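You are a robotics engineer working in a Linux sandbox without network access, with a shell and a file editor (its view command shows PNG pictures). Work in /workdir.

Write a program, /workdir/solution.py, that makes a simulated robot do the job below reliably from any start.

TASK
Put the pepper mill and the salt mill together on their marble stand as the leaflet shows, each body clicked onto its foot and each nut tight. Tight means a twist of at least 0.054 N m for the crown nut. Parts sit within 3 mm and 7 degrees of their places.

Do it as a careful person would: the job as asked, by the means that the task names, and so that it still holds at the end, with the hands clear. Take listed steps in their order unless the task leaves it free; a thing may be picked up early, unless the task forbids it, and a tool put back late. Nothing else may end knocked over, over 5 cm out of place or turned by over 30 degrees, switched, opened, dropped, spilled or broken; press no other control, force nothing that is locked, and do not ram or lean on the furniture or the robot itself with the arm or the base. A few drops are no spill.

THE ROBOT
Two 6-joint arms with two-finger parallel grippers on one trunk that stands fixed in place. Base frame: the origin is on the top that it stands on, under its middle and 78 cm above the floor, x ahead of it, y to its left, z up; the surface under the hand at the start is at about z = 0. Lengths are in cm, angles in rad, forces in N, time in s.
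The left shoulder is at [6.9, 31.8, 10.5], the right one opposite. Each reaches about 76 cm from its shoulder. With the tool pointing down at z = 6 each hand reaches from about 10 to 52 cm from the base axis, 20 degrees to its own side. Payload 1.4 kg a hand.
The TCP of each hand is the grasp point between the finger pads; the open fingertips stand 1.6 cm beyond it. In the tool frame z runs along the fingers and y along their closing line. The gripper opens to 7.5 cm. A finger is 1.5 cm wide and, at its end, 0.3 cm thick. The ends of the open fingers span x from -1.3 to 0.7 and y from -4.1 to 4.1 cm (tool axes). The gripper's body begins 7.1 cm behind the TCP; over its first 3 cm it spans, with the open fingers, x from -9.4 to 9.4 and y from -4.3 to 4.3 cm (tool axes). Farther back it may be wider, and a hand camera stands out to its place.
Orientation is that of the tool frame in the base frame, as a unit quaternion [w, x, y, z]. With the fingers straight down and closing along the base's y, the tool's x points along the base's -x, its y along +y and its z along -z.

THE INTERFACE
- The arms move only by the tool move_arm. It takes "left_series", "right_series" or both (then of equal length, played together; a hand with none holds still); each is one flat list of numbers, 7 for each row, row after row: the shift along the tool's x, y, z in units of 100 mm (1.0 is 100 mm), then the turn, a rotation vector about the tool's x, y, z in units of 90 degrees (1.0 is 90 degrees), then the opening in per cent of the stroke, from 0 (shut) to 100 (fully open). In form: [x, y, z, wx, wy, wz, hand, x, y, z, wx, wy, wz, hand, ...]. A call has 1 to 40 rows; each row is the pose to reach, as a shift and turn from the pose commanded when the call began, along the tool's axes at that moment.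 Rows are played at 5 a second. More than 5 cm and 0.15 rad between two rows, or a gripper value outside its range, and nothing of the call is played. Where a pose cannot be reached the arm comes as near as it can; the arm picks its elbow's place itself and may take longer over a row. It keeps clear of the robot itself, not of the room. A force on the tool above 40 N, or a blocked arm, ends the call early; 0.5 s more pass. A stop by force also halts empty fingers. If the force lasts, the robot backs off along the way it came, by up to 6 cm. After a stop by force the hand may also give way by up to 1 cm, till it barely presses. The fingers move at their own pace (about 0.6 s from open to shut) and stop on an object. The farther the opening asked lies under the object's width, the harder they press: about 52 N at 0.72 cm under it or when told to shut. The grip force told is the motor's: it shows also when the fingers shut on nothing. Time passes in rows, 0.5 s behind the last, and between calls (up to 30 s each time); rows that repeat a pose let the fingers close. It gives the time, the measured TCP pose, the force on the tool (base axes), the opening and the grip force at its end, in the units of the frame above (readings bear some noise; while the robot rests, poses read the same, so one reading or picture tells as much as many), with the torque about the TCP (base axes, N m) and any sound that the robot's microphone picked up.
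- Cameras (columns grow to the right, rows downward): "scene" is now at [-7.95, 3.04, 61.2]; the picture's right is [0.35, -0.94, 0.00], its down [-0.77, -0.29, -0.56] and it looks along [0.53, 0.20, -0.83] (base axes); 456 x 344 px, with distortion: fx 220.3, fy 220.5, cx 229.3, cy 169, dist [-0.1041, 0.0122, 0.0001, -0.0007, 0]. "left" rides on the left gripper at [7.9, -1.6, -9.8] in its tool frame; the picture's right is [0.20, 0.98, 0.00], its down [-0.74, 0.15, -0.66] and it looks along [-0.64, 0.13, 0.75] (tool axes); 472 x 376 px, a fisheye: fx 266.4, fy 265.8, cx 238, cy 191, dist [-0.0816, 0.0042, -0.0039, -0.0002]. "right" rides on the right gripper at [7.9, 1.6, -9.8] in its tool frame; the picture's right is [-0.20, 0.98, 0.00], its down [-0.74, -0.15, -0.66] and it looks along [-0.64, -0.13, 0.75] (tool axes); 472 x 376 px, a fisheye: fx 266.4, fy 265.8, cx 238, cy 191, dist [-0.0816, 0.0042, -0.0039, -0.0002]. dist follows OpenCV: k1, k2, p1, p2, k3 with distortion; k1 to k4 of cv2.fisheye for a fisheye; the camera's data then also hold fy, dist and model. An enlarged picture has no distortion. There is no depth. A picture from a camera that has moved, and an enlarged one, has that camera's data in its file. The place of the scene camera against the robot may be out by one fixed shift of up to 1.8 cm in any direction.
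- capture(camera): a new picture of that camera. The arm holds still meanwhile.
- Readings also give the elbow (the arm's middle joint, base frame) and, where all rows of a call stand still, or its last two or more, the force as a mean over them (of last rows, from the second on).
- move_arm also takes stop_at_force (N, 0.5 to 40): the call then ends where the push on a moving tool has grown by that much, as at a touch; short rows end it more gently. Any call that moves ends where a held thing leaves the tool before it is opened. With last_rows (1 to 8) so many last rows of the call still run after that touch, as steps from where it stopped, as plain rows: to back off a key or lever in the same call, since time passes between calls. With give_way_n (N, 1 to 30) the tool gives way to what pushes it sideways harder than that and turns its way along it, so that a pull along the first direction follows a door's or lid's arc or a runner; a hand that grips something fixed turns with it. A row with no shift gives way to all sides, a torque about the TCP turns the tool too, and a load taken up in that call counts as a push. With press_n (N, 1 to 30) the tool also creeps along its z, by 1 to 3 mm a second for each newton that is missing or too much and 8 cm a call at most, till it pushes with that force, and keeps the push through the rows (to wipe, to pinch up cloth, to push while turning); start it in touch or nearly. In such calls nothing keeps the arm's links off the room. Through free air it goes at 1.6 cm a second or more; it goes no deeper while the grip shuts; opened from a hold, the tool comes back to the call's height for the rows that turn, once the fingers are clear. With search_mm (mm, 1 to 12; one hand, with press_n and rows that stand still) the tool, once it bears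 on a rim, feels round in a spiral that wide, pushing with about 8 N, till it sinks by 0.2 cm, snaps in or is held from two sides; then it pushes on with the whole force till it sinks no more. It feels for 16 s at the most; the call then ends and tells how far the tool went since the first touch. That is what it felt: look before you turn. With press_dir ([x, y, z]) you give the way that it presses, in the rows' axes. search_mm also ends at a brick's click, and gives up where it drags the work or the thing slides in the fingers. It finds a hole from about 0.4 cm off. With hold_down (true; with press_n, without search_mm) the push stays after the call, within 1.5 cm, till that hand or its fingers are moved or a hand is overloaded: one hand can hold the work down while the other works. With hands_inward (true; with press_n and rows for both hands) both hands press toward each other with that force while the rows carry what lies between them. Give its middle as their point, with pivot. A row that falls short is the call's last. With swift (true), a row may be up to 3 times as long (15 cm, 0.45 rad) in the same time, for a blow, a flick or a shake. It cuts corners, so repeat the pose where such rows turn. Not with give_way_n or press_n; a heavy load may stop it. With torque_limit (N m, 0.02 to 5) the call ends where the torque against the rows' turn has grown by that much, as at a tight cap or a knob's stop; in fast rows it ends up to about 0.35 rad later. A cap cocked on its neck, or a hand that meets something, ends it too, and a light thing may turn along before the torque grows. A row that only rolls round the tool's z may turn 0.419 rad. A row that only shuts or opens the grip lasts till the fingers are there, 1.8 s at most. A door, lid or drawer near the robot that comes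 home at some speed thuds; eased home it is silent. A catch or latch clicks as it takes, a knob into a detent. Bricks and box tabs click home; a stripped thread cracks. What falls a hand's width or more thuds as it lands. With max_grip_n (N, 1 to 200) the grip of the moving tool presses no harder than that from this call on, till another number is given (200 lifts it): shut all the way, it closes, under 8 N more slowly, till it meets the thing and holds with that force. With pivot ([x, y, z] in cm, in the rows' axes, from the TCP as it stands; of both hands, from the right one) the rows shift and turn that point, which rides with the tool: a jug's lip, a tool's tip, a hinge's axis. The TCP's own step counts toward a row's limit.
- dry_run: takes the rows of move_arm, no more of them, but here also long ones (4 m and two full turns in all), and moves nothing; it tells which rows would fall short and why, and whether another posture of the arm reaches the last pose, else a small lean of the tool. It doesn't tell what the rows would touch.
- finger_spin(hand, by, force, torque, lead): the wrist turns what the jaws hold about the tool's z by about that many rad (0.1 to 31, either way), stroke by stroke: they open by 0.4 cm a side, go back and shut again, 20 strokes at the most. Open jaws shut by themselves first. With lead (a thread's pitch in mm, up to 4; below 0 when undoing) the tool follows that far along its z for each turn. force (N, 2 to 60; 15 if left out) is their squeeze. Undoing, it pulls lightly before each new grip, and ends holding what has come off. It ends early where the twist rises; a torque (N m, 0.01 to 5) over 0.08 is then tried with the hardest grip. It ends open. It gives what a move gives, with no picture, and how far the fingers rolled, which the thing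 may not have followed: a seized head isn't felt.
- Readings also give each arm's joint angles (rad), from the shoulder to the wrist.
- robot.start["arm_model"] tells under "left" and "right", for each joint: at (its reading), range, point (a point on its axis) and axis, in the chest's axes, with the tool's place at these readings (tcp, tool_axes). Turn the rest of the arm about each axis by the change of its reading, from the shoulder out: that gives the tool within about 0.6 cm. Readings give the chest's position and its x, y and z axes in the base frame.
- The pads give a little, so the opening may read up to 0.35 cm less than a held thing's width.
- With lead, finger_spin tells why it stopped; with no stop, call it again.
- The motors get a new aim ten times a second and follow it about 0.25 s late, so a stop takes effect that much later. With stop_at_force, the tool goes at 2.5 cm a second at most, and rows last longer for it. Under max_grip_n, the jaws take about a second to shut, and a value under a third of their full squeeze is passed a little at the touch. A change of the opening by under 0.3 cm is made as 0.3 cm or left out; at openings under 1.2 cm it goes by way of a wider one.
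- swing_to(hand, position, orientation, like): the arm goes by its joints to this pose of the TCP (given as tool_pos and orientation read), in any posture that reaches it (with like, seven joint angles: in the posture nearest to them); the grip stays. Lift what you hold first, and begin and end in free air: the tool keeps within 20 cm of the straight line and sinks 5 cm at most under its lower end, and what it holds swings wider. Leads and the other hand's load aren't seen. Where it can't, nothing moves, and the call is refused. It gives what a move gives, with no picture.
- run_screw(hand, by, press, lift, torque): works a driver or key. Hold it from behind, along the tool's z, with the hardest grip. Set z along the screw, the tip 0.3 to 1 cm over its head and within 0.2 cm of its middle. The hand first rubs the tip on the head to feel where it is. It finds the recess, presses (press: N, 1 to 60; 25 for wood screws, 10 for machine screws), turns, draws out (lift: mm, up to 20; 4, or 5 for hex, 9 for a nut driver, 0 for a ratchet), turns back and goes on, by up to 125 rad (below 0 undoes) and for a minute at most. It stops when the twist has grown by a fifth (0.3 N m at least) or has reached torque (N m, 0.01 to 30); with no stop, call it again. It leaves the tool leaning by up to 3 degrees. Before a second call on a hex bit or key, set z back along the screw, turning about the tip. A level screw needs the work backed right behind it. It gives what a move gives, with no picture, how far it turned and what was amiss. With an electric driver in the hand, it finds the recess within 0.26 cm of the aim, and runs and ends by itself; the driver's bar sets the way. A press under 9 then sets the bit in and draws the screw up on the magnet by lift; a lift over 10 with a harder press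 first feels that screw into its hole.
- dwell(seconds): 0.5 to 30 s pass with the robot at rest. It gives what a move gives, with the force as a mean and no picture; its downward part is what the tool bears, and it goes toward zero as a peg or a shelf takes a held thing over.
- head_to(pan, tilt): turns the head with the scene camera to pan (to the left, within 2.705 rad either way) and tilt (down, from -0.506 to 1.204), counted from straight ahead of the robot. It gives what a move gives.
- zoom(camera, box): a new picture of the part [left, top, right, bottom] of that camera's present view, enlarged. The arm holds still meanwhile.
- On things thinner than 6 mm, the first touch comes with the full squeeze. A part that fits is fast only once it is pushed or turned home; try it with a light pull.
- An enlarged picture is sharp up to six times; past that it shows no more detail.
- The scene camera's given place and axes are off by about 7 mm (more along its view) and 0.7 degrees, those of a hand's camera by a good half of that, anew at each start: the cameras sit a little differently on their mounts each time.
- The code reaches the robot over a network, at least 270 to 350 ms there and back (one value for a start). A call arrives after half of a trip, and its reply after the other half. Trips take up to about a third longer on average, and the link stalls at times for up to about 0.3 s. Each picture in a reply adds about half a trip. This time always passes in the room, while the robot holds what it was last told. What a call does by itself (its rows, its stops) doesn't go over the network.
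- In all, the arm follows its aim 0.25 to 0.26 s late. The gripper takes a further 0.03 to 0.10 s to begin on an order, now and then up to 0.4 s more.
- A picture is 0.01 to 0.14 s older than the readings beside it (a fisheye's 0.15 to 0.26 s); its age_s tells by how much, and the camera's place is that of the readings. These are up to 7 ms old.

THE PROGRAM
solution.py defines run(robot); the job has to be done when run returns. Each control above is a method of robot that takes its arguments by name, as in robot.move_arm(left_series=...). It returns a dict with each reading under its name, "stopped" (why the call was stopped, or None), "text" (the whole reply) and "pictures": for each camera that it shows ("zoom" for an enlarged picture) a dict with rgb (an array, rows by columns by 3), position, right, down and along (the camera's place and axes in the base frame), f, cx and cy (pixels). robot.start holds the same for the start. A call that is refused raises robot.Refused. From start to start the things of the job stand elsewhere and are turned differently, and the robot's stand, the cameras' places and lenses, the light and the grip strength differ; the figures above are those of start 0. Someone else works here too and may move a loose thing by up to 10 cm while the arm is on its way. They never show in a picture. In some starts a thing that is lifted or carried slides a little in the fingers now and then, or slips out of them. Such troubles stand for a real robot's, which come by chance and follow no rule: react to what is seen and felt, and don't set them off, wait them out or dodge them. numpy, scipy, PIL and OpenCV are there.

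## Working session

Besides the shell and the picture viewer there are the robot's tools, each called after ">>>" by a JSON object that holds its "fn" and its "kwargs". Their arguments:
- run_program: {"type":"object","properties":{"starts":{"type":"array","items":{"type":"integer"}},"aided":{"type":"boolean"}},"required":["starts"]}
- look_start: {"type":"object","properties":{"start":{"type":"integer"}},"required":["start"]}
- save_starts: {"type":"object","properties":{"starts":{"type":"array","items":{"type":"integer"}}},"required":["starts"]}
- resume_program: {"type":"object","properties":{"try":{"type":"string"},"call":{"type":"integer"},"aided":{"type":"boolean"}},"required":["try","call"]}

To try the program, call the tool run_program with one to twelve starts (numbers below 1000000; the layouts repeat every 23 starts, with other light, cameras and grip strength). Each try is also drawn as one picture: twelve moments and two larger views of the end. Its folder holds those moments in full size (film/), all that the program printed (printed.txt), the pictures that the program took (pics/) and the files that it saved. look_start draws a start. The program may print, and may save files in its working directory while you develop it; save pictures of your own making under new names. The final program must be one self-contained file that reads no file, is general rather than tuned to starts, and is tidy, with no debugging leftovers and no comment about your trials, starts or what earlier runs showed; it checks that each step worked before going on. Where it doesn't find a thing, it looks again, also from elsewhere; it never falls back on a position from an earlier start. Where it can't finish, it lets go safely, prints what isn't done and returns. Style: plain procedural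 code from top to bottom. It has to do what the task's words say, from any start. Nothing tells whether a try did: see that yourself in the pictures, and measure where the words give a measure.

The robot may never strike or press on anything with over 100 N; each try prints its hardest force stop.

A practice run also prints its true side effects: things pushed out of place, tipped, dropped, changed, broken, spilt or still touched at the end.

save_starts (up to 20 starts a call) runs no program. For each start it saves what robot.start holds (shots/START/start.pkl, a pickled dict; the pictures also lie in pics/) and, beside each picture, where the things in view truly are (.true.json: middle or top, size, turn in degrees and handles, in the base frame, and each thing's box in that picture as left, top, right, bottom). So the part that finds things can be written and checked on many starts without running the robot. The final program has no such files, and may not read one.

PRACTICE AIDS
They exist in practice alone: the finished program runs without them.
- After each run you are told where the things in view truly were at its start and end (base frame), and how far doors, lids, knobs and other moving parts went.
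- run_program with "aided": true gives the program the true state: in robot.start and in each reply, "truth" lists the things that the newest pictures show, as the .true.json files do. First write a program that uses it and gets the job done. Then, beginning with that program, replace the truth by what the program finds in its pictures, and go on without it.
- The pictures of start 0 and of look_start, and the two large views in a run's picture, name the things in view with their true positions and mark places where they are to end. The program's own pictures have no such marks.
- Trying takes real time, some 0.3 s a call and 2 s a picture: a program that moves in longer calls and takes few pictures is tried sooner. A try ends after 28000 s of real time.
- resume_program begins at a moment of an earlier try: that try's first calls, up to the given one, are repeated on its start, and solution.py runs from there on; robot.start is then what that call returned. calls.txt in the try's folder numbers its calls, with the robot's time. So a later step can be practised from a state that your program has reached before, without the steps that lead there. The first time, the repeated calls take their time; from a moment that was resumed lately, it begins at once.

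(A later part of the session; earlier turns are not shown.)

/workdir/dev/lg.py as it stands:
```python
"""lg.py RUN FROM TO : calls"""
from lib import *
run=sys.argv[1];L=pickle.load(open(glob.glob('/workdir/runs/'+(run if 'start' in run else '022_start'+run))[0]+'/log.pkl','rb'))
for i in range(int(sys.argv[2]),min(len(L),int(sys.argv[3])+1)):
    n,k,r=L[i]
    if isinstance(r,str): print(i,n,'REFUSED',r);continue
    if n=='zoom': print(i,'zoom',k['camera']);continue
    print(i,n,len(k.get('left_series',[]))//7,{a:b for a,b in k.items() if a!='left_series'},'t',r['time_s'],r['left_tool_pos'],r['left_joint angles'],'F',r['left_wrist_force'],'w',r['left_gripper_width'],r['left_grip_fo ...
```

```bash
cd /workdir && sed -n 36,140p runs/022_start4/trace.txt | cut -c1-175; echo; sed -n 28,92p runs/022_start21/trace.txt | cut -c1-175
```

```text
[122 304s] sight shaft d [-1.4  -0.22 -0.  ] z 0.01 s 0.86 off [ 2.24 -1.2  -1.92] | E[-0.61 -0.16  0.01] y-89 t0 L-1.9
[124 308s] sight shaft d [ 0.32 -0.06 -0.05] z -0.04 s 0.92 off [ 0.48 -0.18 -0.09] | E[-0.19 -0.25 -0.04] y-89 t0 L-1.9
[126 310s] sight shaft d [ 0.13 -0.02 -0.15] z -0.18 s 0.96 off [ 0.25 -0.01 -0.33] | E[-0.02 -0.28 -0.19] y-89 t0 L-1.9
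[128 318s] trim [ 0.25 -0.02] -> [-0.01 -0.02] 2
[129 319s] dip 0.47 0.48
[131 325s] == picked the pepper shaft 0.51 heading -15
[131 325s] fit heading -15
[134 328s] watch shaft d [ 0.24  0.18 -0.07] L 2.61 off [0.1  0.31] lean [-1.4  1. ] tip  s 0.98 0.51 [1.0, 1.0] | E[-0.07  0.03  0.11] y-88 t1 L2.5
[137 332s] watch shaft d [0.07 0.01 0.06] L 1.01 off [-0.16  0.07] lean [0.  0.2] tip  s 0.93 0.54 [0.9, 0.9] | E[-0.05 -0.    0.11] y-88 t1 L0.9
[139 340s] trim [ 0.28 -0.04] -> [-0.01 -0.  ] 2
[141 340s] watch shaft d [-0.05 -0.06 -0.03] L 1.02 off [ 0.09 -0.03] lean [-0.4  0.5] tip  s 0.94 0.55 [0.9, 0.9] | E[-0.06  0.03  0.02] y-88 t1 L1.0
[142 345s] dip 2.02 1.75
[144 345s] watch shaft d [0.01 0.04 0.03] L -0.7 off [-0.05 -0.02] lean [3.  1.1] tip  s 0.94 0.51 [0.9, 0.9] | E[-0.08  0.02  0.09] y-88 t3 L-0.8
[148 350s] watch shaft d [-0.   -0.01  0.04] L -0.76 off [-0.   -0.01] lean [-0.6 -0. ] tip  s 0.93 0.47 [0.9, 0.9] | E[-0.07 -0.01  0.04] y-88 t0 L-0.8
[148 350s] #### install salt shaft
[150 358s] sight shaft d [-0.71  0.26 -0.05] z -0.01 s 0.91 off [ 2.43 -2.13 -2.47] | E[-0.43  0.33 -0.01] y-90 t0 L-1.9
[152 362s] sight shaft d [ 0.17 -0.1   0.07] z 0.06 s 0.91 off [ 0.27 -0.23  0.09] | E[-0.24  0.21  0.06] y-90 t0 L-1.9
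[153 366s] trim [ 0.27 -0.23] -> [-0.03  0.05] 1
[155 371s] == picked the salt shaft 0.51 heading -37
[155 371s] fit heading -38
[158 374s] watch shaft d [-0.08 -0.43 -1.02] L 1.99 off [-0.81 -1.97] lean [1.5 2.9] tip  s 0.95 0.51 [0.9, 1.0] | E[-0.13 -0.01  0.08] y-85 t3 L1.8
[161 384s] trim [1.09 2.03] -> [1.01 1.97] 2
[163 384s] watch shaft d [-0.02 -0.22 -0.01] L 1.38 off [-0.88 -2.2 ] lean [0.9 2.9] tip  s 0.96 0.62 [0.9, 1.0] | E[-0.07 -0.04  0.07] y-85 t3 L1.2
[166 395s] trim [1.01 2.18] -> [1.02 2.17] 2
[168 395s] watch shaft d [-0.   -0.04  0.  ] L 1.39 off [-0.86 -2.21] lean [1.  3.4] tip  s 0.96 0.65 [0.9, 1.0] | E[-0.14  0.01  0.08] y-86 t4 L1.2
[171 405s] trim [1.04 2.2 ] -> [1.02 2.17] 2
[173 405s] watch shaft d [ 0.02 -0.03 -0.01] L 1.38 off [-0.83 -2.21] lean [0.8 3. ] tip  s 0.96 0.65 [0.9, 1.0] | E[-0.14 -0.05  0.07] y-86 t3 L1.2
[176 415s] trim [0.99 2.22] -> [0.94 2.19] 2
[178 415s] watch shaft d [-0.03 -0.02  0.04] L 1.39 off [-0.82 -2.22] lean [0.7 3.5] tip  s 0.97 0.63 [0.9, 1.0] | E[-0.13 -0.09  0.08] y-87 t4 L1.2
[181 425s] trim [0.99 2.2 ] -> [0.98 2.15] 2
[183 425s] watch shaft d [ 0.04 -0.07  0.  ] L 1.4 off [-0.78 -2.22] lean [0.5 3. ] tip  s 0.96 0.63 [0.9, 1.0] | E[-0.13 -0.05  0.09] y-87 t3 L1.2
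[184 431s] dip 2.4 0.27
[186 431s] watch shaft d [ 0.44  0.35 -0.2 ] L 0.97 off [ 0.64 -3.13] lean [-1.3  4.6] tip  s 0.6 0.27 [0.9, 0.6] | E[ 0.17 -0.27 -0.25] y-85 t7 L1.1
[189 435s] watch shaft d [-0.07  0.34 -0.57] L 0.45 off [ 0.63 -3.22] lean [-0.3 -0.3] tip  s 0.58 0.33 [0.9, 0.6] | E[ 0.18 -0.25 -0.75] y-82 t10 L1.1
[192 446s] trim [0.33 2.04] -> [0.52 1.58] 2
[194 446s] watch shaft d [-0.34 -0.56  0.8 ] L 1.5 off [-0.76 -2.14] lean [2.1 2.5] tip  s 0.95 0.63 [0.9, 1.0] | E[-0.1  -0.04  0.08] y-97 t4 L1.3
[197 458s] trim [0.91 2.12] -> [0.84 2.07] 2
[199 458s] watch shaft d [-0.05 -0.11  0.08] L 1.44 off [-0.73 -2.19] lean [0.5 2.9] tip  s 0.96 0.61 [0.9, 1.0] | E[-0.18 -0.14  0.13] y-98 t3 L1.2
[202 468s] trim [0.9  2.21] -> [0.82 2.16] 2
[204 468s] watch shaft d [-0.   -0.03 -0.03] L 1.44 off [-0.65 -2.19] lean [0.2 2.8] tip  s 0.95 0.62 [0.9, 1.0] | E[-0.23 -0.15  0.13] y-98 t3 L1.2
[207 478s] trim [0.78 2.19] -> [0.75 2.14] 2
[209 478s] watch shaft d [-0.   -0.04  0.  ] L 1.45 off [-0.58 -2.19] lean [-0.   2.6] tip  s 0.96 0.6 [0.9, 1.0] | E[-0.29 -0.07  0.15] y-98 t3 L1.3
[212 488s] trim [0.72 2.19] -> [0.76 2.14] 2
[214 488s] watch shaft d [ 0.03 -0.04  0.06] L 1.47 off [-0.57 -2.19] lean [0.3 2.9] tip  s 0.95 0.6 [0.9, 0.9] | E[-0.23 -0.14  0.16] y-99 t3 L1.2
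[215 494s] dip 2.47 0.29
[217 494s] watch shaft d [ 0.68  0.16 -0.72] L 0.5 off [ 1.22 -3.33] lean [-5.3  6.7] tip  s 0.65 0.33 [0.9, 0.7] | E[-0.14 -0.22 -0.77] y-91 t8 L1.1
[220 498s] watch shaft d [-0.2   0.48 -0.18] L 0.92 off [ 1.02 -2.95] lean [ 0.3 -0.6] tip  s 0.6 0.28 [0.9, 0.6] | E[-0.15 -0.22 -0.88] y-88 t17 L1.6
[222 506s] trim [ 0.13 -0.04] -> [ 0.   -0.01] 1
[224 506s] watch shaft d [ 0.33 -0.3  -0.13] L 0.61 off [ 0.31 -0.2 ] lean [-1.5 -0.1] tip  s 0.66 0.3 [0.9, 0.7] | E[-0.07 -0.21 -1.  ] y-89 t16 L1.5
[226 516s] trim [-0.34  0.29] -> [-0.4   0.04] 2
[228 516s] watch shaft d [ 0.03 -0.01  0.  ] L 0.58 off [0.38 0.04] lean [-2.5 -0. ] tip  s 0.63 0.3 [0.9, 0.6] | E[-0.22 -0.06 -1.03] y-89 t16 L1.5
[230 526s] trim [-0.42  0.05] -> [-0.4   0.11] 2
[232 526s] watch shaft d [ 0.03  0.12 -0.05] L 0.58 off [0.39 0.11] lean [-2.7 -0. ] tip  s 0.61 0.28 [0.9, 0.6] | E[-0.24 -0.1  -1.03] y-89 t16 L1.5
[234 536s] trim [-0.43 -0.02] -> [-0.43 -0.06] 2
[236 536s] watch shaft d [-0.06 -0.04  0.03] L 0.62 off [0.33 0.1 ] lean [-2.3 -0.4] tip  s 0.63 0.29 [0.9, 0.6] | E[-0.15 -0.15 -0.99] y-90 t16 L1.5
[238 546s] trim [-0.36 -0.02] -> [-0.32 -0.06] 2
[240 546s] watch shaft d [-0.02 -0.06  0.03] L 0.65 off [0.26 0.09] lean [-2.2 -0.4] tip  s 0.61 0.3 [0.9, 0.6] | E[-0.2  -0.06 -0.96] y-90 t16 L1.5
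[241 551s] dip 1.65 0.45
[243 551s] watch shaft d [ 0.21 -0.11 -0.04] L 0.15 off [ 1.19 -0.57] lean [-2.6  0.9] tip  s 0.54 0.25 [0.9, 0.5] | E[ 0.07 -0.26 -1.25] y-88 t21 L1.3
[246 556s] watch shaft d [ 0.02  0.15 -0.2 ] L 0.69 off [ 1.22 -0.35] lean [-2.6  0.9] tip  s 0.54 0.24 [0.9, 0.5] | E[ 0.1  -0.23 -1.32] y-86 t24 L2.0
[249 567s] trim [-0.01 -0.14] -> [-0.08 -0.12] 2
[251 567s] watch shaft d [ 0.15 -0.25 -0.08] L 0.83 off [ 0.46 -0.23] lean [-0.3 -0. ] tip  s 0.53 0.24 [0.9, 0.5] | E[ 0.02 -0.23 -1.47] y-87 t25 L2.3
[253 577s] trim [-0.23  0.13] -> [-0.19  0.03] 2
[255 577s] watch shaft d [ 0.16  0.2  -0.34] L 0.47 off [0.57 0.07] lean [-5.7  1.7] tip  s 0.56 0.26 [0.9, 0.6] | E[-0.43  0.08 -1.77] y-87 t26 L2.3
[258 588s] trim [-0.08 -0.07] -> [-0.3   0.06] 2
[260 588s] watch shaft d [ 0.12 -0.13 -0.09] L 0.75 off [ 0.64 -0.28] lean [-1.1  0.6] tip  s 0.52 0.23 [0.9, 0.5] | E[-0.39  0.09 -1.95] y-88 t30 L2.8
[262 598s] trim [-0.43  0.18] -> [ 0.08 -0.06] 2
[264 598s] watch shaft d [-0.16  0.12  0.1 ] L 0.81 off [-0.02  0.08] lean [ 0.7 -0.6] tip  s 0.55 0.25 [0.9, 0.5] | E[-0.43  0.1  -1.79] y-88 t31 L2.8
[266 608s] trim [ 0.24 -0.18] -> [-0.04  0.01] 2
[268 608s] watch shaft d [0.   0.06 0.05] L 0.89 off [ 0.26 -0.05] lean [ 1.4 -0.9] tip  s 0.55 0.25 [0.9, 0.6] | E[-0.37  0.03 -1.81] y-88 t30 L2.8
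[269 613s] dip 1.89 2.02
[271 613s] watch shaft d [-0.13 -0.    0.14] L -0.9 off [-0.15  0.01] lean [ 5.4 -1.7] tip  s 0.56 0.27 [0.9, 0.6] | E[-0.49 -0.   -1.63] y-89 t33 L1.1
[275 620s] watch shaft d [0.27 0.35 0.26] L -0.54 off [0.27 0.35] lean [ 0.2 -0.1] tip  s 0.43 0.1 [0.9, 0.4] | E[-5.    1.93  6.26] y-31 t119 L-4.3
[275 620s] PRINT the salt shaft is not seen where it should be; trying again
[291 644s] survey 13 pbody[ 4.8 21.3] sbody[  4.8 -15.1] shead[-4.  29.6] phead[ 4.4 30. ] sring[-12.9  -5.2] pring[-13.1  29.9] pspring[-10.8  24. ] sspring[-10.9  18.3] pnut
[291 644s] PRINT the salt shaft was not found; trying again
[311 737s] survey 14 pbody[ 4.9 21.3] sbody[  4.8 -15.1] shead[-3.7 30.2] phead[ 4.2 29.8] sring[-12.9  -5.2] pring[-13.1  30. ] sshaft[  9.4 -14.2] pspring[-10.6  23.9] sspri
[313 744s] sight shaft d [-1.66  1.93  0.04] z 0.04 s 0.13 off [ 1.59  3.13 -1.9 ] | E[ 1.75 -5.08  4.77] y-31 t119 L-4.3
[313 744s] == picked the salt shaft 4.02 heading 21
[313 744s] PRINT the salt shaft is not where it was; trying again
[333 805s] survey 14 pbody[ 4.9 21.4] sbody[  4.8 -15.2] phead[ 4.5 30.2] shead[-4.  29.5] sring[-12.9  -5.3] pring[-13.1  30. ] sshaft[-6.9 34.8] pspring[-10.9  24. ] sspring
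[335 812s] sight shaft d [ 1.99 -0.27  0.03] z 0.07 s 0.17 off [ 3.54  3.04 -2.63] | E[-4.26 31.76 -1.48] y-88 t0 L-0.8
[335 812s] == picked the salt shaft 4.02 heading 66
[335 812s] PRINT the salt shaft is not where it was; trying again
[335 812s] PRINT Stopped: the salt shaft could not be fitted. Not done: salt shaft, pepper ring, salt ring, pepper spring, salt spring, pepper body, salt body, pepper head, sa
[336 817s] real 2479 cpu 319

[88 209s] watch foot d [ 0.04 -0.03  0.04] L 0.09 off [-0.04  0.03] lean [ 1.2 -1.1] tip  s 0.82 0.41 [0.9, 0.9] | E[-0.02  0.01  0.04] y-44 t1 L0.0
[92 216s] watch foot d [-0.01  0.02  0.04] L 0.04 off [-0.01  0.02] lean [ 0.1 -0.4] tip  s 0.78 0.41 [0.9, 0.9] | E[-0.01  0.01 -0.01] y-44 t0 L0.0
[92 216s] #### install pepper shaft
[94 226s] sight shaft d [-0.32 -0.4  -0.05] z -0.04 s 0.93 off [ 3.48 -0.56 -2.24] | E[-0.21 -0.26 -0.04] y-90 t0 L-1.9
[96 229s] sight shaft d [0.15 0.04 0.03] z -0.0 s 0.94 off [0.27 0.06 0.14] | E[-0.03 -0.24 -0.  ] y-90 t0 L-1.9
[97 233s] trim [0.27 0.06] -> [ 0.04 -0.1 ] 1
[99 239s] == picked the pepper shaft 0.51 heading -5
[99 239s] fit heading -4
[102 242s] watch shaft d [ 0.22  0.42 -0.22] L 3.13 off [0.9  1.91] lean [-1.1 -3.4] tip  s 0.55 0.33 [0.9, 0.5] | E[ 0.07 -0.02  1.22] y-76 t4 L1.8
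[105 247s] watch shaft d [0.02 0.13 0.04] L 2.51 off [1.16 2.01] lean [-3.2 -3.9] tip  s 0.53 0.31 [0.9, 0.5] | E[-0.03 -0.07  1.19] y-76 t6 L1.2
[108 258s] trim [-1.5  -1.94] -> [-1.42 -1.94] 2
[110 258s] watch shaft d [-0.27  0.08  0.09] L 2.62 off [1.39 1.98] lean [-2.8 -3.6] tip  s 0.51 0.32 [0.9, 0.5] | E[-0.04 -0.08  1.3 ] y-78 t4 L1.2
[113 269s] trim [-1.22 -2.01] -> [-1.2  -1.98] 2
[115 269s] watch shaft d [-0.12  0.02 -0.1 ] L 2.53 off [1.33 1.97] lean [-3.  -2.2] tip  s 0.53 0.31 [0.9, 0.5] | E[-0.02 -0.01  1.22] y-77 t4 L1.2
[118 280s] trim [-1.8  -1.58] -> [-1.45 -0.99] 2
[120 280s] watch shaft d [ 0.41 -0.22 -0.17] L 2.31 off [2.1  0.72] lean [-5.5 -0.3] tip  s 0.56 0.31 [0.9, 0.6] | E[0.03 0.08 0.97] y-74 t7 L1.2
[123 291s] trim [-1.86 -0.69] -> [-1.29 -0.78] 2
[125 291s] watch shaft d [ 0.7  -0.05 -0.92] L 1.33 off [2.24 0.68] lean [-8.4 -0.9] tip  s 0.92 0.6 [1.0, 0.9] | E[0.11 0.07 0.06] y-74 t9 L1.1
[128 302s] trim [-1.42 -0.82] -> [-0.8  -0.64] 2
[130 302s] watch shaft d [1.21 0.01 0.07] L 1.33 off [2.19 0.62] lean [-8.2 -0.3] tip  s 0.91 0.5 [0.9, 0.9] | E[ 0.19  0.08 -0.04] y-73 t10 L1.1
[131 308s] dip 2.33 0.99
[133 308s] watch shaft d [-0.4  -0.14  0.01] L 0.31 off [3.13 0.6 ] lean [-5.7 -1.3] tip  s 0.92 0.49 [0.9, 0.9] | E[ 0.13  0.12 -0.13] y-74 t6 L0.3
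[136 311s] watch shaft d [-0.52 -0.17 -0.11] L 0.68 off [2.8  0.51] lean [0.3 0.2] tip  s 0.88 0.53 [1.0, 0.9] | E[ 0.04  0.11 -0.02] y-76 t1 L0.7
[139 321s] trim [-0.95 -0.33] -> [-0.88 -0.21] 2
[141 321s] watch shaft d [1.31 0.14 0.23] L 1.44 off [2.35 0.33] lean [-4.   0.6] tip  s 0.77 0.47 [0.9, 0.8] | E[0.37 0.08 0.12] y-75 t9 L1.2
[144 332s] trim [-1.36 -0.18] -> [-0.75 -0.18] 2
[146 332s] watch shaft d [-0.32 -0.14  0.22] L 1.33 off [0.6 0. ] lean [0.1 0.9] tip  s 0.55 0.21 [0.9, 0.6] | E[-0.19  0.1   0.23] y-78 t16 L1.1
[148 342s] trim [-0.41 -0.04] -> [-0.44 -0.06] 2
[150 342s] watch shaft d [-0.12 -0.11  0.1 ] L 1.44 off [ 0.51 -0.09] lean [1.  1.4] tip  s 0.59 0.22 [0.9, 0.6] | E[-0.17  0.08  0.24] y-78 t16 L1.1
[153 352s] trim [-0.46 -0.1 ] -> [-0.46 -0.03] 2
[155 352s] watch shaft d [ 0.04 -0.08 -0.1 ] L 0.92 off [ 0.65 -0.09] lean [0.3 0.7] tip  s 0.54 0.22 [0.9, 0.5] | E[0.09 0.1  0.22] y-78 t19 L0.7
[157 362s] trim [-0.51  0.06] -> [-0.52 -0.01] 2
[159 362s] watch shaft d [-0.19 -0.01  0.16] L 1.09 off [ 0.47 -0.03] lean [2.1 0.7] tip  s 0.56 0.22 [0.9, 0.6] | E[0.12 0.05 0.38] y-78 t19 L0.7
[160 368s] dip 2.09 0.04
[162 368s] watch shaft d [ 1.21  0.21 -0.07] L 0.98 off [3.   0.13] lean [-9.5 -1.4] tip  s 0.9 0.48 [0.9, 0.9] | E[0.14 0.15 0.08] y-78 t11 L0.7
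[165 372s] watch shaft d [-0.34 -0.03 -0.16] L 0.68 off [2.86 0.09] lean [-1.  -0.2] tip  s 0.93 0.53 [0.9, 0.9] | E[ 0.14  0.15 -0.02] y-79 t1 L0.7
[168 383s] trim [-1.06  0.16] -> [-0.71 -0.07] 2
[170 383s] watch shaft d [ 0.11  0.04 -0.04] L 1.0 off [0.83 0.09] lean [-0.3  0.4] tip  s 0.57 0.21 [0.9, 0.6] | E[-0.31  0.13 -0.1 ] y-78 t14 L1.0
[173 393s] trim [-0.1  -0.13] -> [-0.15  0.05] 2
[175 393s] watch shaft d [-0.16 -0.05 -0.01] L 0.76 off [-0.04 -0.11] lean [-0.8 -0.4] tip  s 0.49 0.15 [0.9, 0.5] | E[-0.74  0.04 -0.14] y-79 t19 L0.9
[176 399s] dip 1.76 0.29
[178 399s] watch shaft d [ 0.32  0.1  -0.02] L 0.44 off [ 0.7  -0.12] lean [-1.7 -0.7] tip  s 0.48 0.15 [0.9, 0.5] | E[-0.52  0.09 -0.26] y-79 t16 L0.6
[181 403s] watch shaft d [-0.06 -0.05 -0.18] L 0.56 off [ 0.69 -0.05] lean [-0.4 -0.3] tip  s 0.52 0.16 [0.9, 0.5] | E[-0.47  0.11 -0.34] y-80 t15 L0.8
[183 413s] trim [-0.45  0.03] -> [-0.28  0.03] 2
[185 413s] watch shaft d [0.22 0.1  0.12] L 0.69 off [0.73 0.04] lean [-2.2 -0.5] tip  s 0.5 0.15 [0.9, 0.5] | E[-0.63  0.08 -0.22] y-79 t15 L0.8
[187 423s] trim [-0.48 -0.07] -> [-0.46 -0.07] 2
[189 423s] watch shaft d [ 0.02 -0.03  0.06] L 0.75 off [0.73 0.01] lean [-2.1 -0.1] tip  s 0.49 0.15 [0.9, 0.5] | E[-0.62  0.09 -0.25] y-79 t15 L0.8
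[191 433s] trim [-0.47 -0.04] -> [-0.46  0.  ] 2
[193 433s] watch shaft d [ 0.03  0.06 -0.02] L 0.73 off [0.75 0.03] lean [-2.  -0.3] tip  s 0.5 0.15 [0.9, 0.5] | E[-0.6   0.08 -0.27] y-79 t15 L0.9
[195 443s] trim [-0.49 -0.05] -> [-0.47 -0.03] 2
[197 443s] watch shaft d [-0.05  0.01  0.04] L 0.79 off [0.68 0.01] lean [-1.3 -0.3] tip  s 0.52 0.16 [0.9, 0.5] | E[-0.57  0.06 -0.22] y-79 t15 L0.9
[199 453s] trim [-0.41 -0.03] -> [-0.39 -0.  ] 2
[201 453s] watch shaft d [ 0.48 -0.06 -0.08] L 0.71 off [ 1.14 -0.08] lean [-1.1  0.2] tip  s 0.55 0.19 [0.9, 0.6] | E[-0.1   0.03 -0.29] y-79 t15 L0.9
[202 458s] dip 1.71 0.27
[204 458s] watch shaft d [ 0.2  -0.25 -0.18] L 0.25 off [ 1.82 -0.35] lean [0.  2.4] tip  s 0.6 0.27 [0.9, 0.6] | E[ 0.33  0.12 -0.56] y-79 t12 L0.6
[207 462s] watch shaft d [-0.15  0.05  0.11] L 0.95 off [ 1.67 -0.42] lean [-0.7  0.4] tip  s 0.57 0.25 [0.9, 0.6] | E[ 0.28  0.01 -0.35] y-80 t12 L1.2
[210 473s] trim [-0.13 -0.1 ] -> [-0.15  0.08] 2
[212 473s] watch shaft d [ 0.18 -0.06  0.02] L 0.79 off [ 0.46 -0.03] lean [-1.1 -0.3] tip  s 0.57 0.2 [0.9, 0.6] | E[ 0.03  0.03 -0.31] y-80 t17 L1.1
[214 482s] trim [-0.33  0.14] -> [-0.29  0.06] 2
[216 482s] watch shaft d [-0.05 -0.07  0.02] L 0.82 off [ 0.37 -0.02] lean [-0.5  0.5] tip  s 0.57 0.17 [0.9, 0.6] | E[ 0.01  0.13 -0.28] y-80 t17 L1.1
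[218 492s] trim [-0.24  0.13] -> [-0.24  0.03] 2
[220 492s] watch shaft d [-0.12 -0.03  0.1 ] L 0.93 off [0.25 0.04] lean [-0.4  0.5] tip  s 0.56 0.19 [0.9, 0.6] | E[-0.09  0.1  -0.27] y-80 t17 L1.1
[221 498s] dip 1.93 1.37
[223 498s] watch shaft d [ 0.13 -0.29  0.47] L -0.02 off [ 0.47 -0.22] lean [11.5  2.1] tip  s 0.48 0.16 [0.9, 0.5] | E[ 0.57  0.13 -0.27] y-82 t26 L0.2
[226 503s] watch shaft d [-0.06 -0.32 -0.16] L 0.54 off [-0.11 -0.64] lean [1.1 0.2] tip  s 0.51 0.15 [0.9, 0.5] | E[ 0.41 -0.12 -0.16] y-84 t37 L1.4
```

```bash
cd /workdir && for s in 0 2 3 4 6 8 10 11 12 13 15 21; do echo -n "$s: "; grep -A2 "fit heading" runs/022_start$s/trace.txt | grep -A1 "fit heading" | grep watch | sed 's/.*watch \([a-z]*\) d \[\([^]]*\)\] L \([^ ]*\) .* L\([-0-9.]*\)$/\1 \2 \3 \4/' | awk '{printf "%s %.1f | ", substr($1,1,2), $4+$6-$5}'; echo; done; cd dev; python3 lg.py 6 154 160;python3 lg.py 4 152 157; python3 lg.py 21 97 101
```

```text
0: fo 0.2 | fo 0.1 | sh -0.0 | sh 0.1 | ri 0.2 | ri 0.1 | sp 0.2 | sp 0.2 | bo 0.0 | bo 0.1 | 
2: fo 0.1 | fo 0.0 | sh -0.0 | sh 0.0 | ri 0.1 | 
3: fo -0.0 | fo 0.2 | sh -0.1 | sh 0.1 | ri 0.2 | ri 0.2 | sp 0.4 | sp 0.1 | bo 0.2 | bo 0.2 | he 0.0 | he -0.0 | nu 0.1 | nu -0.1 | nu 0.0 | nu 0.0 | 
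4: fo 0.1 | fo 0.1 | sh -0.2 | sh -1.2 | 
6: fo 0.0 | fo 0.2 | sh -0.1 | sh 0.1 | 
8: fo 0.1 | fo 0.1 | sh -0.1 | sh -0.0 | ri 0.1 | ri 0.2 | sp 0.1 | sp 0.1 | bo 0.0 | bo -0.1 | he -0.1 | he 0.0 | nu -0.1 | nu 0.1 | 
10: fo 0.0 | fo 0.1 | sh -0.1 | sh -0.0 | ri 0.1 | ri -0.0 | sp 0.3 | sp 0.0 | bo 0.0 | bo -0.1 | he -0.3 | he -0.0 | nu -0.1 | nu -0.0 | 
11: fo 0.0 | fo 0.0 | sh -0.0 | sh 0.1 | ri -0.0 | ri 0.1 | sp 0.1 | sp 0.1 | bo 0.1 | bo -0.0 | he -0.1 | he -0.1 | nu -0.0 | nu -0.1 | nu 0.0 | nu 0.0 | 
12: fo 0.1 | fo 0.1 | sh -0.2 | sh 0.2 | ri 0.0 | ri 0.0 | sp 0.1 | sp 0.1 | bo -0.1 | bo 0.0 | 
13: fo -0.0 | fo 0.2 | sh -0.1 | sh 0.1 | ri 0.1 | ri 0.3 | sp 0.1 | sp 0.1 | bo 0.0 | bo 0.1 | he -0.0 | he 0.1 | nu 0.0 | nu 0.1 | 
15: fo -0.1 | fo -0.1 | sh -0.3 | sh -0.2 | ri -0.2 | ri -0.3 | 
21: fo 0.0 | fo -0.0 | sh -1.5 | 
154 zoom left
155 move_arm 13 {} t 349.7 [26.75, 54.13, 6.4] [-0.641, 0.154, 0.0, 1.943, 1.005, 2.244, 1.536] F [0.9, 0.8, 0.2] w 4.98 0.1 []
156 move_arm 3 {'max_grip_n': 35} t 351.8 [26.72, 54.16, 6.4] [-0.642, 0.154, 0.0, 1.941, 1.005, 2.244, 1.536] F [-0.4, 0.0, 0.0] w 3.08 35.3 []
157 move_arm 6 {} t 353.9 [26.68, 54.09, 9.53] [-0.641, 0.136, 0.0, 1.834, 1.141, 2.244, 1.538] F [-0.4, -0.2, -2.2] w 3.08 35.6 []
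158 move_arm 40 {} t 358.2 [27.15, 54.06, 24.31] [-0.63, 0.042, 0.0, 1.361, 1.445, 2.229, 1.175] F [0.4, -0.2, -1.0] w 0.0 46.3 ['heard: thud', 'stopped in row 11 (left hand): the held thing left the tool; the commanded pose is now the measured one']
159 swing_to 0 {'hand': 'left', 'position': [27.153765669049747, 54.06062864084744, 24.311224119882535], 'orientation': [np.float64(-0.2185892210003642), np.float64(0.7641242450823069), np.float64(-0.5430027108388982), np.float64(-0.2710736921234825)]} t 359.3 [27.11, 54.09, 24.31] [-0.632, 0.042, 0.0, 1.361, 1.445, 2.231, 1.173] F [1.3, -0.2, 1.2] w 0.0 46.4 []
160 move_arm 3 {} t 361.0 [27.1, 54.11, 24.32] [-0.632, 0.042, 0.0, 1.361, 1.447, 2.231, 1.173] F [-0.4, 0.6, -1.1] w 1.4 0.0 []
152 zoom left
153 move_arm 13 {} t 365.7 [35.14, 15.4, 12.18] [0.396, -0.187, 0.0, 2.089, 0.627, 1.37, -0.253] F [-0.3, 0.6, -0.1] w 4.02 0.0 []
154 move_arm 3 {'max_grip_n': 25} t 368.9 [35.18, 15.43, 12.19] [0.394, -0.187, 0.0, 2.087, 0.627, 1.372, -0.253] F [-2.4, 0.9, 0.1] w 0.51 24.0 []
155 move_arm 6 {} t 370.9 [35.22, 15.47, 15.56] [0.394, -0.185, 0.0, 1.95, 0.766, 1.372, -0.255] F [-3.1, 1.1, -4.2] w 0.51 23.2 []
156 move_arm 9 {} t 373.9 [38.77, 24.61, 17.26] [0.007, -0.096, 0.0, 1.799, 0.927, 1.115, -0.588] F [-3.4, -1.9, -2.1] w 0.51 23.4 []
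157 zoom left
97 move_arm 13 {} t 233.0 [38.79, 33.82, 11.92] [-0.168, -0.145, 0.0, 2.051, 0.649, 1.414, -0.213] F [0.1, -0.4, -0.3] w 3.98 0.1 []
98 move_arm 3 {'max_grip_n': 25} t 236.7 [38.79, 33.84, 11.92] [-0.168, -0.145, 0.0, 2.051, 0.649, 1.414, -0.213] F [-0.7, -0.2, 1.0] w 0.51 24.4 []
99 move_arm 6 {} t 238.8 [38.85, 33.77, 15.26] [-0.164, -0.145, 0.0, 1.916, 0.787, 1.415, -0.211] F [-1.9, 0.5, -2.6] w 0.51 21.9 []
100 move_arm 10 {} t 242.0 [34.34, 26.21, 17.13] [0.173, -0.335, 0.0, 1.995, 0.864, 1.658, 0.068] F [3.0, 3.1, 2.3] w 0.51 22.2 []
101 zoom left
```

```bash
cd /workdir && sed -n 1,140p runs/022_start15/trace.txt | cut -c1-185
```

```text
[23 44s] ready (array([35.07, 24.41,  3.82]), np.float64(0.9352783898546083)) 8 [  8.45  -1.6  -10.04] [-7.33  4.23 61.85]
[23 44s] #### install pepper foot
[45 106s] survey 14 pbody[ 3.9 20.1] sbody[  2.9 -14.4] sfoot[-13.2 -13.8] pfoot[-4.2 20.6] shead[-4.  27.7] phead[ 3.5 27.3] pring[-12.4  29. ] sring[-12.8  -4.9] pshaft[ 4.4 12.9] ssh
[47 112s] sight foot d [ 0.35  0.47 -0.19] z -0.19 s 0.59 off [ 0.61  0.61 -2.6 ] | E[ 0.6  -0.84 -2.01] y-90 t0 L-2.0
[49 115s] sight foot d [-0.09  0.04  0.03] z -0.16 s 0.49 off [0.06 0.1  0.21] | E[ 0.51 -0.8  -1.99] y-90 t0 L-2.0
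[50 117s] dip -0.21 -0.1
[52 121s] == picked the pepper foot 4.83 heading 31
[52 121s] fit heading -32
[55 127s] watch foot d [-0.25 -0.13  0.25] L 3.02 off [-0.64 -0.12] lean [ 5.8 -2.7] tip  s 0.73 0.49 [0.8, 0.9] | E[-0.04  0.02  0.07] y-152 t3 L2.7
[58 132s] watch foot d [-0.07 -0.24 -0.09] L 1.25 off [-0.46 -0.24] lean [ 0.4 -0.4] tip  s 0.71 0.39 [0.8, 0.9] | E[-0.25 -0.16 -0.  ] y-153 t5 L1.0
[60 140s] trim [ 0.25 -0.03] -> [-0.07 -0.  ] 1
[62 140s] watch foot d [-0.12  0.04 -0.08] L 1.1 off [0.07 0.06] lean [ 0.1 -0.2] tip  s 0.74 0.42 [0.8, 0.9] | E[-0.13 -0.15 -0.05] y-152 t5 L0.9
[63 146s] dip 1.3 1.0
[65 146s] watch foot d [-0.05  0.05  0.  ] L 0.08 off [-0.2  -0.01] lean [ 2.5 -0.1] tip  s 0.79 0.46 [0.9, 0.9] | E[-0.26 -0.12 -0.07] y-153 t3 L0.0
[69 152s] watch foot d [-0.2   0.02  0.05] L 0.05 off [-0.2   0.02] lean [ 4.4 -0.1] tip  s 0.83 0.42 [0.8, 0.9] | E[-0.22 -0.08 -0.  ] y-152 t0 L0.0
[69 152s] #### install salt foot
[71 161s] sight foot d [0.14 0.04 0.28] z 0.28 s 0.57 off [ 0.51 -0.18 -2.1 ] | E[0.35 0.36 0.23] y-90 t0 L-2.0
[73 164s] sight foot d [0.15 0.01 0.16] z 0.44 s 0.51 off [ 0.28 -0.16  0.3 ] | E[0.5  0.38 0.39] y-90 t0 L-2.0
[75 172s] trim [ 0.22 -0.08] -> [0.05 0.14] 2
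[76 173s] dip -0.28 -0.19
[78 177s] == picked the salt foot 4.9 heading -3
[78 177s] fit heading -40
[81 181s] watch foot d [-0.92 -0.23  0.4 ] L 3.21 off [-0.86 -0.08] lean [ 2.4 -0.2] tip  s 0.54 0.32 [0.8, 0.3] | E[-0.22 -0.11  0.26] y-126 t4 L2.7
[84 187s] watch foot d [ 0.34 -0.05 -0.13] L 1.27 off [ 0.1 -0. ] lean [ 0.5 -3.8] tip  s 0.72 0.37 [0.8, 0.3] | E[-0.09  0.04  0.02] y-127 t6 L0.9
[86 195s] trim [ 0.16 -0.2 ] -> [0.07 0.02] 1
[88 195s] watch foot d [-0.07  0.16 -0.13] L 1.03 off [-0.02  0.11] lean [-0.1  0.4] tip  s 0.71 0.31 [0.8, 0.3] | E[-0.13  0.02 -0.02] y-127 t5 L0.7
[89 202s] trim [ 0.12 -0.14] -> [-0.12 -0.01] 1
[91 202s] watch foot d [ 0.04 -0.    0.02] L 1.09 off [ 0.26 -0.02] lean [-0.6  0.8] tip  s 0.7 0.33 [0.8, 0.3] | E[-0.05 -0.   -0.06] y-126 t6 L0.8
[92 207s] dip 1.29 0.94
[94 207s] watch foot d [-0.07  0.01  0.03] L 0.17 off [0.01 0.03] lean [ 1.1 -0.1] tip  s 0.73 0.36 [0.8, 0.3] | E[-0.18  0.03  0.02] y-126 t4 L-0.1
[98 214s] watch foot d [-0.01  0.04  0.2 ] L 0.2 off [-0.01  0.04] lean [ 1.3 -0.2] tip  s 0.73 0.37 [0.8, 0.3] | E[-0.19  0.03  0.05] y-126 t4 L-0.1
[98 214s] #### install pepper shaft
[100 223s] sight shaft d [ 0.05  0.54 -0.02] z -0.04 s 0.91 off [ 3.78  0.57 -2.55] | E[-0.37  0.19 -0.07] y-76 t0 L-1.9
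[102 226s] sight shaft d [ 0.25 -0.09 -0.07] z -0.11 s 0.89 off [0.47 0.08 0.07] | E[-0.05  0.15 -0.15] y-76 t0 L-1.9
[104 228s] sight shaft d [ 0.12  0.04 -0.11] z -0.22 s 0.91 off [ 0.09  0.14 -0.08] | E[ 0.12  0.19 -0.26] y-76 t0 L-1.9
[105 233s] trim [0.09 0.14] -> [-0.09 -0.  ] 1
[107 238s] == picked the pepper shaft 0.51 heading 1
[107 238s] fit heading -2
[110 241s] watch shaft d [ 0.16 -0.08 -0.08] L 2.7 off [ 0.02 -0.11] lean [-3.2  0.1] tip  s 0.85 0.44 [0.9, 0.8] | E[0.13 0.1  0.09] y-78 t6 L2.5
[113 245s] watch shaft d [ 0.08 -0.03 -0.  ] L 0.76 off [-0.23 -0.07] lean [-0.5 -0.8] tip  s 0.9 0.38 [0.8, 0.9] | E[0.01 0.02 0.16] y-78 t2 L0.5
[115 254s] trim [0.37 0.06] -> [ 0.05 -0.04] 2
[117 254s] watch shaft d [0.12 0.04 0.04] L 0.87 off [0.21 0.08] lean [-2.9 -2.2] tip  s 0.88 0.43 [0.8, 0.9] | E[-0.14 -0.09  0.15] y-78 t3 L0.6
[119 260s] trim [ 0.16 -0.03] -> [0.05 0.06] 1
[121 260s] watch shaft d [ 0.06  0.07 -0.12] L 0.47 off [0.12 0.01] lean [-0.4 -0.4] tip  s 0.9 0.44 [0.8, 0.9] | E[-0.13 -0.04  0.07] y-78 t0 L0.4
[122 264s] dip 1.47 0.82
[124 264s] watch shaft d [-0.1   0.    0.04] L -0.3 off [-0.03 -0.01] lean [ 2.1 -0.6] tip  s 0.89 0.43 [0.8, 0.9] | E[-0.18 -0.08  0.09] y-78 t3 L-0.4
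[125 268s] dip 0.9 0.05
[127 268s] watch shaft d [-0.14  0.05 -0.04] L -0.39 off [0.02 0.01] lean [ 3.7 -0.7] tip  s 0.88 0.42 [0.9, 0.9] | E[-0.12 -0.06 -0.  ] y-79 t5 L-0.5
[128 275s] twirl 0.35
[130 275s] watch shaft d [ 0.04  0.03 -0.03] L -0.77 off [0.02 0.03] lean [ 0.7 -0.2] tip  s 0.81 0.44 [0.8, 0.8] | E[-0.09  0.    0.03] y-82 t1 L-0.8
[134 282s] watch shaft d [ 0.03  0.02 -0.05] L -0.85 off [0.03 0.02] lean [-0.2  0.1] tip  s 0.88 0.45 [0.9, 0.9] | E[ 0.    0.03 -0.05] y-85 t0 L-0.8
[134 282s] #### install salt shaft
[136 290s] sight shaft d [ 2.07 -0.7  -0.04] z -0.03 s 0.28 off [ 4.53  2.28 -2.28] | E[ 8.27 18.23 -1.32] y-85 t0 L-0.8
[136 290s] == picked the salt shaft 3.98 heading 47
[136 290s] PRINT the salt shaft is not where it was; trying again
[156 352s] survey 14 pbody[ 4. 20.] sbody[  2.7 -14.8] shead[-4.1 27.9] phead[ 3.5 27.2] pring[-12.4  29.1] sring[-13.   -5.1] sshaft[ -4.6 -14.7] pspring[-9.9 23.3] sspring[-10.1  17.9
[158 358s] sight shaft d [ 0.15  0.51 -0.11] z -0.1 s 0.93 off [ 3.17 -1.76 -2.53] | E[ 0.36  0.53 -0.14] y-92 t0 L-1.9
[160 361s] sight shaft d [ 0.18 -0.13  0.06] z -0.04 s 0.93 off [ 0.44 -0.15  0.29] | E[ 0.6   0.39 -0.08] y-92 t0 L-1.9
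[162 363s] sight shaft d [0.04 0.03 0.  ] z -0.04 s 0.93 off [-0.02  0.05  0.02] | E[ 0.7   0.39 -0.09] y-92 t0 L-1.9
[164 369s] == picked the salt shaft 0.48 heading -39
[164 369s] fit heading -42
[167 372s] watch shaft d [-0.   -0.4  -0.21] L 2.56 off [-0.2  -0.34] lean [-3.9  1.8] tip  s 0.83 0.48 [0.9, 0.8] | E[ 0.32  0.16 -0.16] y-94 t6 L2.6
[170 376s] watch shaft d [-0.1  -0.03  0.25] L 1.01 off [-0.14  0.09] lean [ 0.5 -0.5] tip  s 0.85 0.58 [0.8, 0.9] | E[0.12 0.12 0.11] y-94 t2 L0.9
[172 386s] trim [ 0.31 -0.13] -> [0.06 0.05] 2
[174 386s] watch shaft d [0.09 0.13 0.01] L 1.13 off [0.2  0.05] lean [ 0.2 -0.4] tip  s 0.88 0.62 [0.8, 0.9] | E[0.23 0.1  0.03] y-93 t2 L1.1
[175 391s] dip 2.13 1.9
[177 391s] watch shaft d [ 0.04 -0.02  0.04] L -0.71 off [-0.16 -0.01] lean [ 4.3 -1.5] tip  s 0.89 0.6 [0.8, 0.9] | E[0.17 0.02 0.07] y-93 t3 L-0.8
[181 396s] watch shaft d [-0.11 -0.06  0.06] L -0.74 off [-0.11 -0.06] lean [2.3 1. ] tip  s 0.93 0.63 [0.8, 0.9] | E[0.16 0.06 0.05] y-92 t0 L-0.8
[181 396s] #### install pepper ring
[183 407s] sight ring d [-0.1   0.34  0.07] z 0.07 s 0.81 off [-0.26  0.71 -1.95] | E[ 0.15 -0.44  0.07] y-90 t0 L-2.0
[185 410s] sight ring d [-0.02  0.2   0.05] z 0.12 s 0.62 off [-0.06  0.49  0.31] | E[ 0.12 -0.24  0.12] y-90 t0 L-2.0
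[187 412s] sight ring d [0.01 0.15 0.06] z 0.18 s 0.64 off [-0.11  0.31  0.26] | E[ 0.13 -0.09  0.18] y-90 t0 L-2.0
[189 420s] trim [-0.13  0.25] -> [-0.09 -0.03] 2
[190 421s] dip -0.2 -0.16
[192 425s] == picked the pepper ring 3.13 heading 30
[192 425s] fit heading -22
[195 431s] watch ring d [-1.06 -0.04 -0.26] L 14.44 off [-1.45 -0.14] lean [2.3 0.2] tip [0.11 0.15] s 0.62 0.39 [1.0, 0.9] | E[ 0.11  0.13 -0.16] y-141 t0 L14.5
[198 438s] watch ring d [ 0.76 -0.18  0.15] L 2.75 off [ 0.45 -0.24] lean [ 8.  -1.7] tip  s 0.85 0.47 [0.8, 0.4] | E[ 0.14 -0.06 -0.17] y-141 t2 L2.9
[201 450s] trim [0.58 0.04] -> [0.2  0.17] 2
[203 450s] watch ring d [ 0.08 -0.01 -0.11] L 2.62 off [-0.03 -0.17] lean [ 0. -0.] tip  s 0.78 0.38 [0.8, 0.3] | E[ 0.28 -0.17 -0.18] y-141 t9 L2.4
[205 460s] trim [0.12 0.18] -> [0.14 0.07] 2
[207 460s] watch ring d [-0.05  0.05  0.21] L 2.79 off [-0.1  -0.01] lean [-2.5  0.1] tip  s 0.63 0.39 [0.8, 0.3] | E[ 0.14 -0.01  0.09] y-141 t9 L2.4
[209 471s] trim [0.21 0.03] -> [0.15 0.01] 2
[211 471s] watch ring d [-0.35  0.05 -0.05] L 2.76 off [-0.39  0.06] lean [ 2.7 -1.1] tip  s 0.77 0.57 [0.8, 0.4] | E[-0.03  0.02  0.06] y-140 t9 L2.4
[213 480s] trim [ 0.5  -0.04] -> [0.15 0.08] 2
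[215 480s] watch ring d [ 0.53  0.04 -0.02] L 3.04 off [ 0.51 -0.02] lean [-5.5  1.7] tip  s 0.82 0.46 [0.8, 0.5] | E[ 0.29  0.03 -0.06] y-139 t10 L2.7
[218 492s] trim [0.03 0.13] -> [0.13 0.15] 2
[220 492s] watch ring d [-0.23 -0.   -0.05] L 2.44 off [-0.28 -0.15] lean [ 1.  -0.8] tip  s 0.96 0.59 [0.8, 0.3] | E[ 0.05  0.03 -0.06] y-142 t4 L2.3
[221 496s] dip 1.44 0.27
[223 496s] watch ring d [-0.01  0.2   0.31] L 2.47 off [ 0.14 -0.06] lean [ 7.  -4.3] tip  s 0.92 0.63 [0.8, 0.3] | E[ 0.2   0.15 -0.15] y-142 t4 L2.5
[226 501s] watch ring d [ 0.09 -0.23 -0.19] L 2.42 off [-0.2  -0.17] lean [-0.1 -0.2] tip  s 0.81 0.54 [0.8, 0.4] | E[ 0.2   0.02 -0.08] y-141 t8 L2.2
[228 512s] trim [0.28 0.19] -> [0.17 0.11] 2
[230 512s] watch ring d [ 0.07  0.11 -0.17] L 2.36 off [-0.02  0.02] lean [ 0.6 -0.3] tip  s 0.81 0.45 [0.8, 0.6] | E[ 0.3   0.02 -0.14] y-141 t8 L2.2
[231 518s] dip 1.36 0.34
[233 518s] watch ring d [ 0.11 -0.02  0.15] L 2.16 off [ 0.23 -0.16] lean [ 2.1 -0.3] tip  s 0.86 0.56 [0.8, 0.5] | E[ 0.39 -0.06 -0.34] y-141 t7 L2.2
[236 520s] watch ring d [-0.27 -0.23 -0.27] L 2.68 off [-0.01 -0.25] lean [-0.8 -0.6] tip  s 0.71 0.47 [0.8, 0.5] | E[ 0.38 -0.16 -0.22] y-141 t8 L2.5
[238 531s] trim [-0.04  0.32] -> [ 0.12 -0.05] 2
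[240 531s] watch ring d [-0.1   0.11  0.12] L 2.52 off [-0.3   0.23] lean [-0.7 -0.8] tip  s 0.72 0.5 [0.8, 0.5] | E[ 0.18 -0.1  -0.08] y-140 t8 L2.3
[242 541s] trim [ 0.24 -0.15] -> [0.08 0.03] 2
[244 541s] watch ring d [-0.07  0.22  0.13] L 2.82 off [-0.19  0.26] lean [-1.7 -0.7] tip  s 0.81 0.43 [0.8, 0.5] | E[ 0.06 -0.06  0.02] y-140 t8 L2.5
[246 551s] trim [ 0.16 -0.18] -> [ 0.08 -0.06] 2
[248 551s] watch ring d [-0.19  0.11  0.11] L 3.06 off [-0.29  0.25] lean [-1.5  0. ] tip  s 0.73 0.56 [0.8, 0.4] | E[-0.03  0.14  0.16] y-139 t9 L2.6
[250 562s] trim [ 0.28 -0.17] -> [-0.04  0.01] 2
[252 562s] watch ring d [ 0.02 -0.06 -0.01] L 3.38 off [0.07 0.02] lean [-4.3  1.2] tip  s 0.86 0.54 [0.8, 0.5] | E[-0.03  0.15  0.08] y-140 t10 L3.0
[255 574s] trim [-0.05  0.14] -> [-0.01  0.1 ] 2
[257 574s] watch ring d [ 0.16 -0.16 -0.11] L 2.6 off [ 0.13 -0.19] lean [ 1.7 -0.8] tip  s 0.75 0.5 [0.8, 0.3] | E[ 0.07 -0.01 -0.1 ] y-142 t5 L2.5
[258 580s] dip 1.6 0.21
[260 580s] watch ring d [-0.17  0.07  0.34] L 2.73 off [ 0.44 -0.36] lean [ 6.  -2.1] tip  s 0.87 0.53 [0.8, 0.2] | E[-0.01  0.01 -0.07] y-143 t3 L2.7
[263 583s] watch ring d [-0.42  0.11 -0.07] L 2.94 off [-0.08 -0.26] lean [ 4.8 -2. ] tip  s 0.58 0.47 [0.8, 0.2] | E[-0.26  0.1   0.14] y-142 t5 L2.6
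[266 596s] trim [0.46 0.24] -> [0.13 0.06] 2
[268 596s] watch ring d [ 0.14 -0.38  0.17] L 3.37 off [ 0.3  -0.46] lean [-4.6  1.8] tip  s 0.8 0.5 [0.8, 0.3] | E[-0.19 -0.31  0.36] y-141 t9 L2.7
[271 607s] trim [-0.32  0.1 ] -> [-0.37 -0.04] 2
[273 607s] watch ring d [-0.07  0.01  0.21] L 3.42 off [0.59 0.03] lean [-9.2  2.8] tip  s 0.74 0.4 [0.8, 0.4] | E[-0.42 -0.19  0.5 ] y-143 t6 L2.7
[276 619s] trim [-0.73  0.03] -> [-0.7  -0.07] 2
[278 619s] watch ring d [0.43 0.16 0.03] L 3.5 off [1.42 0.2 ] lean [-2.9 -2.5] tip  s 0.59 0.41 [0.8, 0.3] | E[ 0.05 -0.21  0.5 ] y-144 t5 L2.8
[281 631s] trim [-0.52 -0.08] -> [-0.44 -0.01] 2
[283 631s] watch ring d [-0.43  0.03 -0.02] L 3.56 off [0.32 0.02] lean [-2.5 -2.6] tip  s 0.62 0.49 [0.8, 0.3] | E[-0.33 -0.13  0.46] y-143 t4 L2.9
[286 643s] trim [-0.45 -0.06] -> [-0.47 -0.13] 2
[288 643s] watch ring d [ 0.1  -0.09 -0.08] L 3.49 off [0.88 0.03] lean [ 5.7 -2.8] tip  s 0.69 0.37 [0.8, 0.3] | E[-0.09 -0.21  0.38] y-144 t3 L3.0
[289 651s] dip 2.49 0.47
[291 651s] watch ring d [-0.24  0.14 -0.36] L 2.66 off [2.07 0.13] lean [ 9.  -3.9] tip  s 0.54 0.26 [0.8, 0.4] | E[-0.23 -0.1  -0.16] y-145 t6 L2.6
[294 656s] watch ring d [-0.15 -0.16  0.3 ] L 3.19 off [1.82 0.07] lean [ 0.8 -0.7] tip  s 0.55 0.32 [0.8, 0.3] | E[-0.37 -0.29  0.19] y-143 t5 L2.9
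[297 668s] trim [0.05 0.09] -> [-0.02  0.14] 2
[299 668s] watch ring d [-0.04  0.18 -0.06] L 3.0 off [0.18 0.2 ] lean [-0.8 -0.7] tip  s 0.67 0.46 [0.8, 0.3] | E[-0.45 -0.22  0.4 ] y-144 t5 L2.4
[300 675s] dip 2.0 0.55
[302 675s] watch ring d [ 0.4   0.13 -0.02] L 2.41 off [1.12 0.22] lean [-0.5  0.4] tip  s 0.66 0.41 [0.8, 0.4] | E[-0.1  -0.04  0.01] y-144 t5 L2.2
[305 680s] watch ring d [-0.19  0.16  0.26] L 3.14 off [0.75 0.19] lean [-7.9  2.2] tip  s 0.69 0.39 [0.8, 0.3] | E[-0.34  0.16  0.63] y-143 t4 L2.3
[308 693s] trim [-0.3   0.06] -> [-0.27 -0.07] 2
[310 693s] watch ring d [-0.01 -0.13 -0.38] L 2.69 off [ 0.35 -0.15] lean [ 6.2 -3.5] tip  s 0.87 0.47 [0.8, 0.5] | E[-0.2  -0.02  0.18] y-144 t5 L2.4
[313 703s] trim [ 0.22 -0.11] -> [0.03 0.03] 2
[315 703s] watch ring d [ 0.01  0.36 -0.15] L 2.74 off [0.06 0.24] lean [ 0.7 -0.4] tip  s 0.89 0.6 [0.8, 0.5] | E[-0.23  0.34  0.04] y-143 t4 L2.5
[317 712s] trim [ 0.   -0.34] -> [ 0.06 -0.02] 2
[319 712s] watch ring d [ 0.1  -0.21 -0.02] L 2.79 off [ 0.11 -0.28] lean [0.3 0.6] tip  s 0.86 0.52 [0.8, 0.4] | E[-0.08  0.14  0.09] y-143 t4 L2.6
[320 719s] trim [-0.05  0.18] -> [0.03 0.06] 1
[322 719s] watch ring d [ 0.06 -0.06 -0.04] L 2.6 off [ 0.07 -0.21] lean [1.2 0.3] tip  s 0.81 0.57 [0.8, 0.4] | E[ 0.01  0.1  -0.01] y-143 t3 L2.4
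[323 725s] dip 1.6 0.37
[325 725s] watch ring d [-0.01  0.05  0.5 ] L 2.73 off [0.87 0.01] lean [1.5 0.8] tip  s 0.63 0.41 [0.8, 0.4] | E[-0.09  0.15  0.33] y-143 t4 L2.3
[328 730s] watch ring d [ 0.22  0.32 -0.62] L 2.26 off [0.96 0.33] lean [ 0.1 -0.5] tip  s 0.68 0.46 [0.8, 0.6] | E[ 0.15  0.45 -0.14] y-143 t5 L2.3
[330 739s] trim [ 0.04 -0.13] -> [-0.03 -0.02] 1
[332 739s] watch ring d [-0.2  -0.46  0.01] L 3.05 off [-0.31 -0.3 ] lean [-2.  -0.4] tip  s 0.89 0.59 [0.8, 0.4] | E[ 0.06  0.08 -0.05] y-144 t6 L2.9
```

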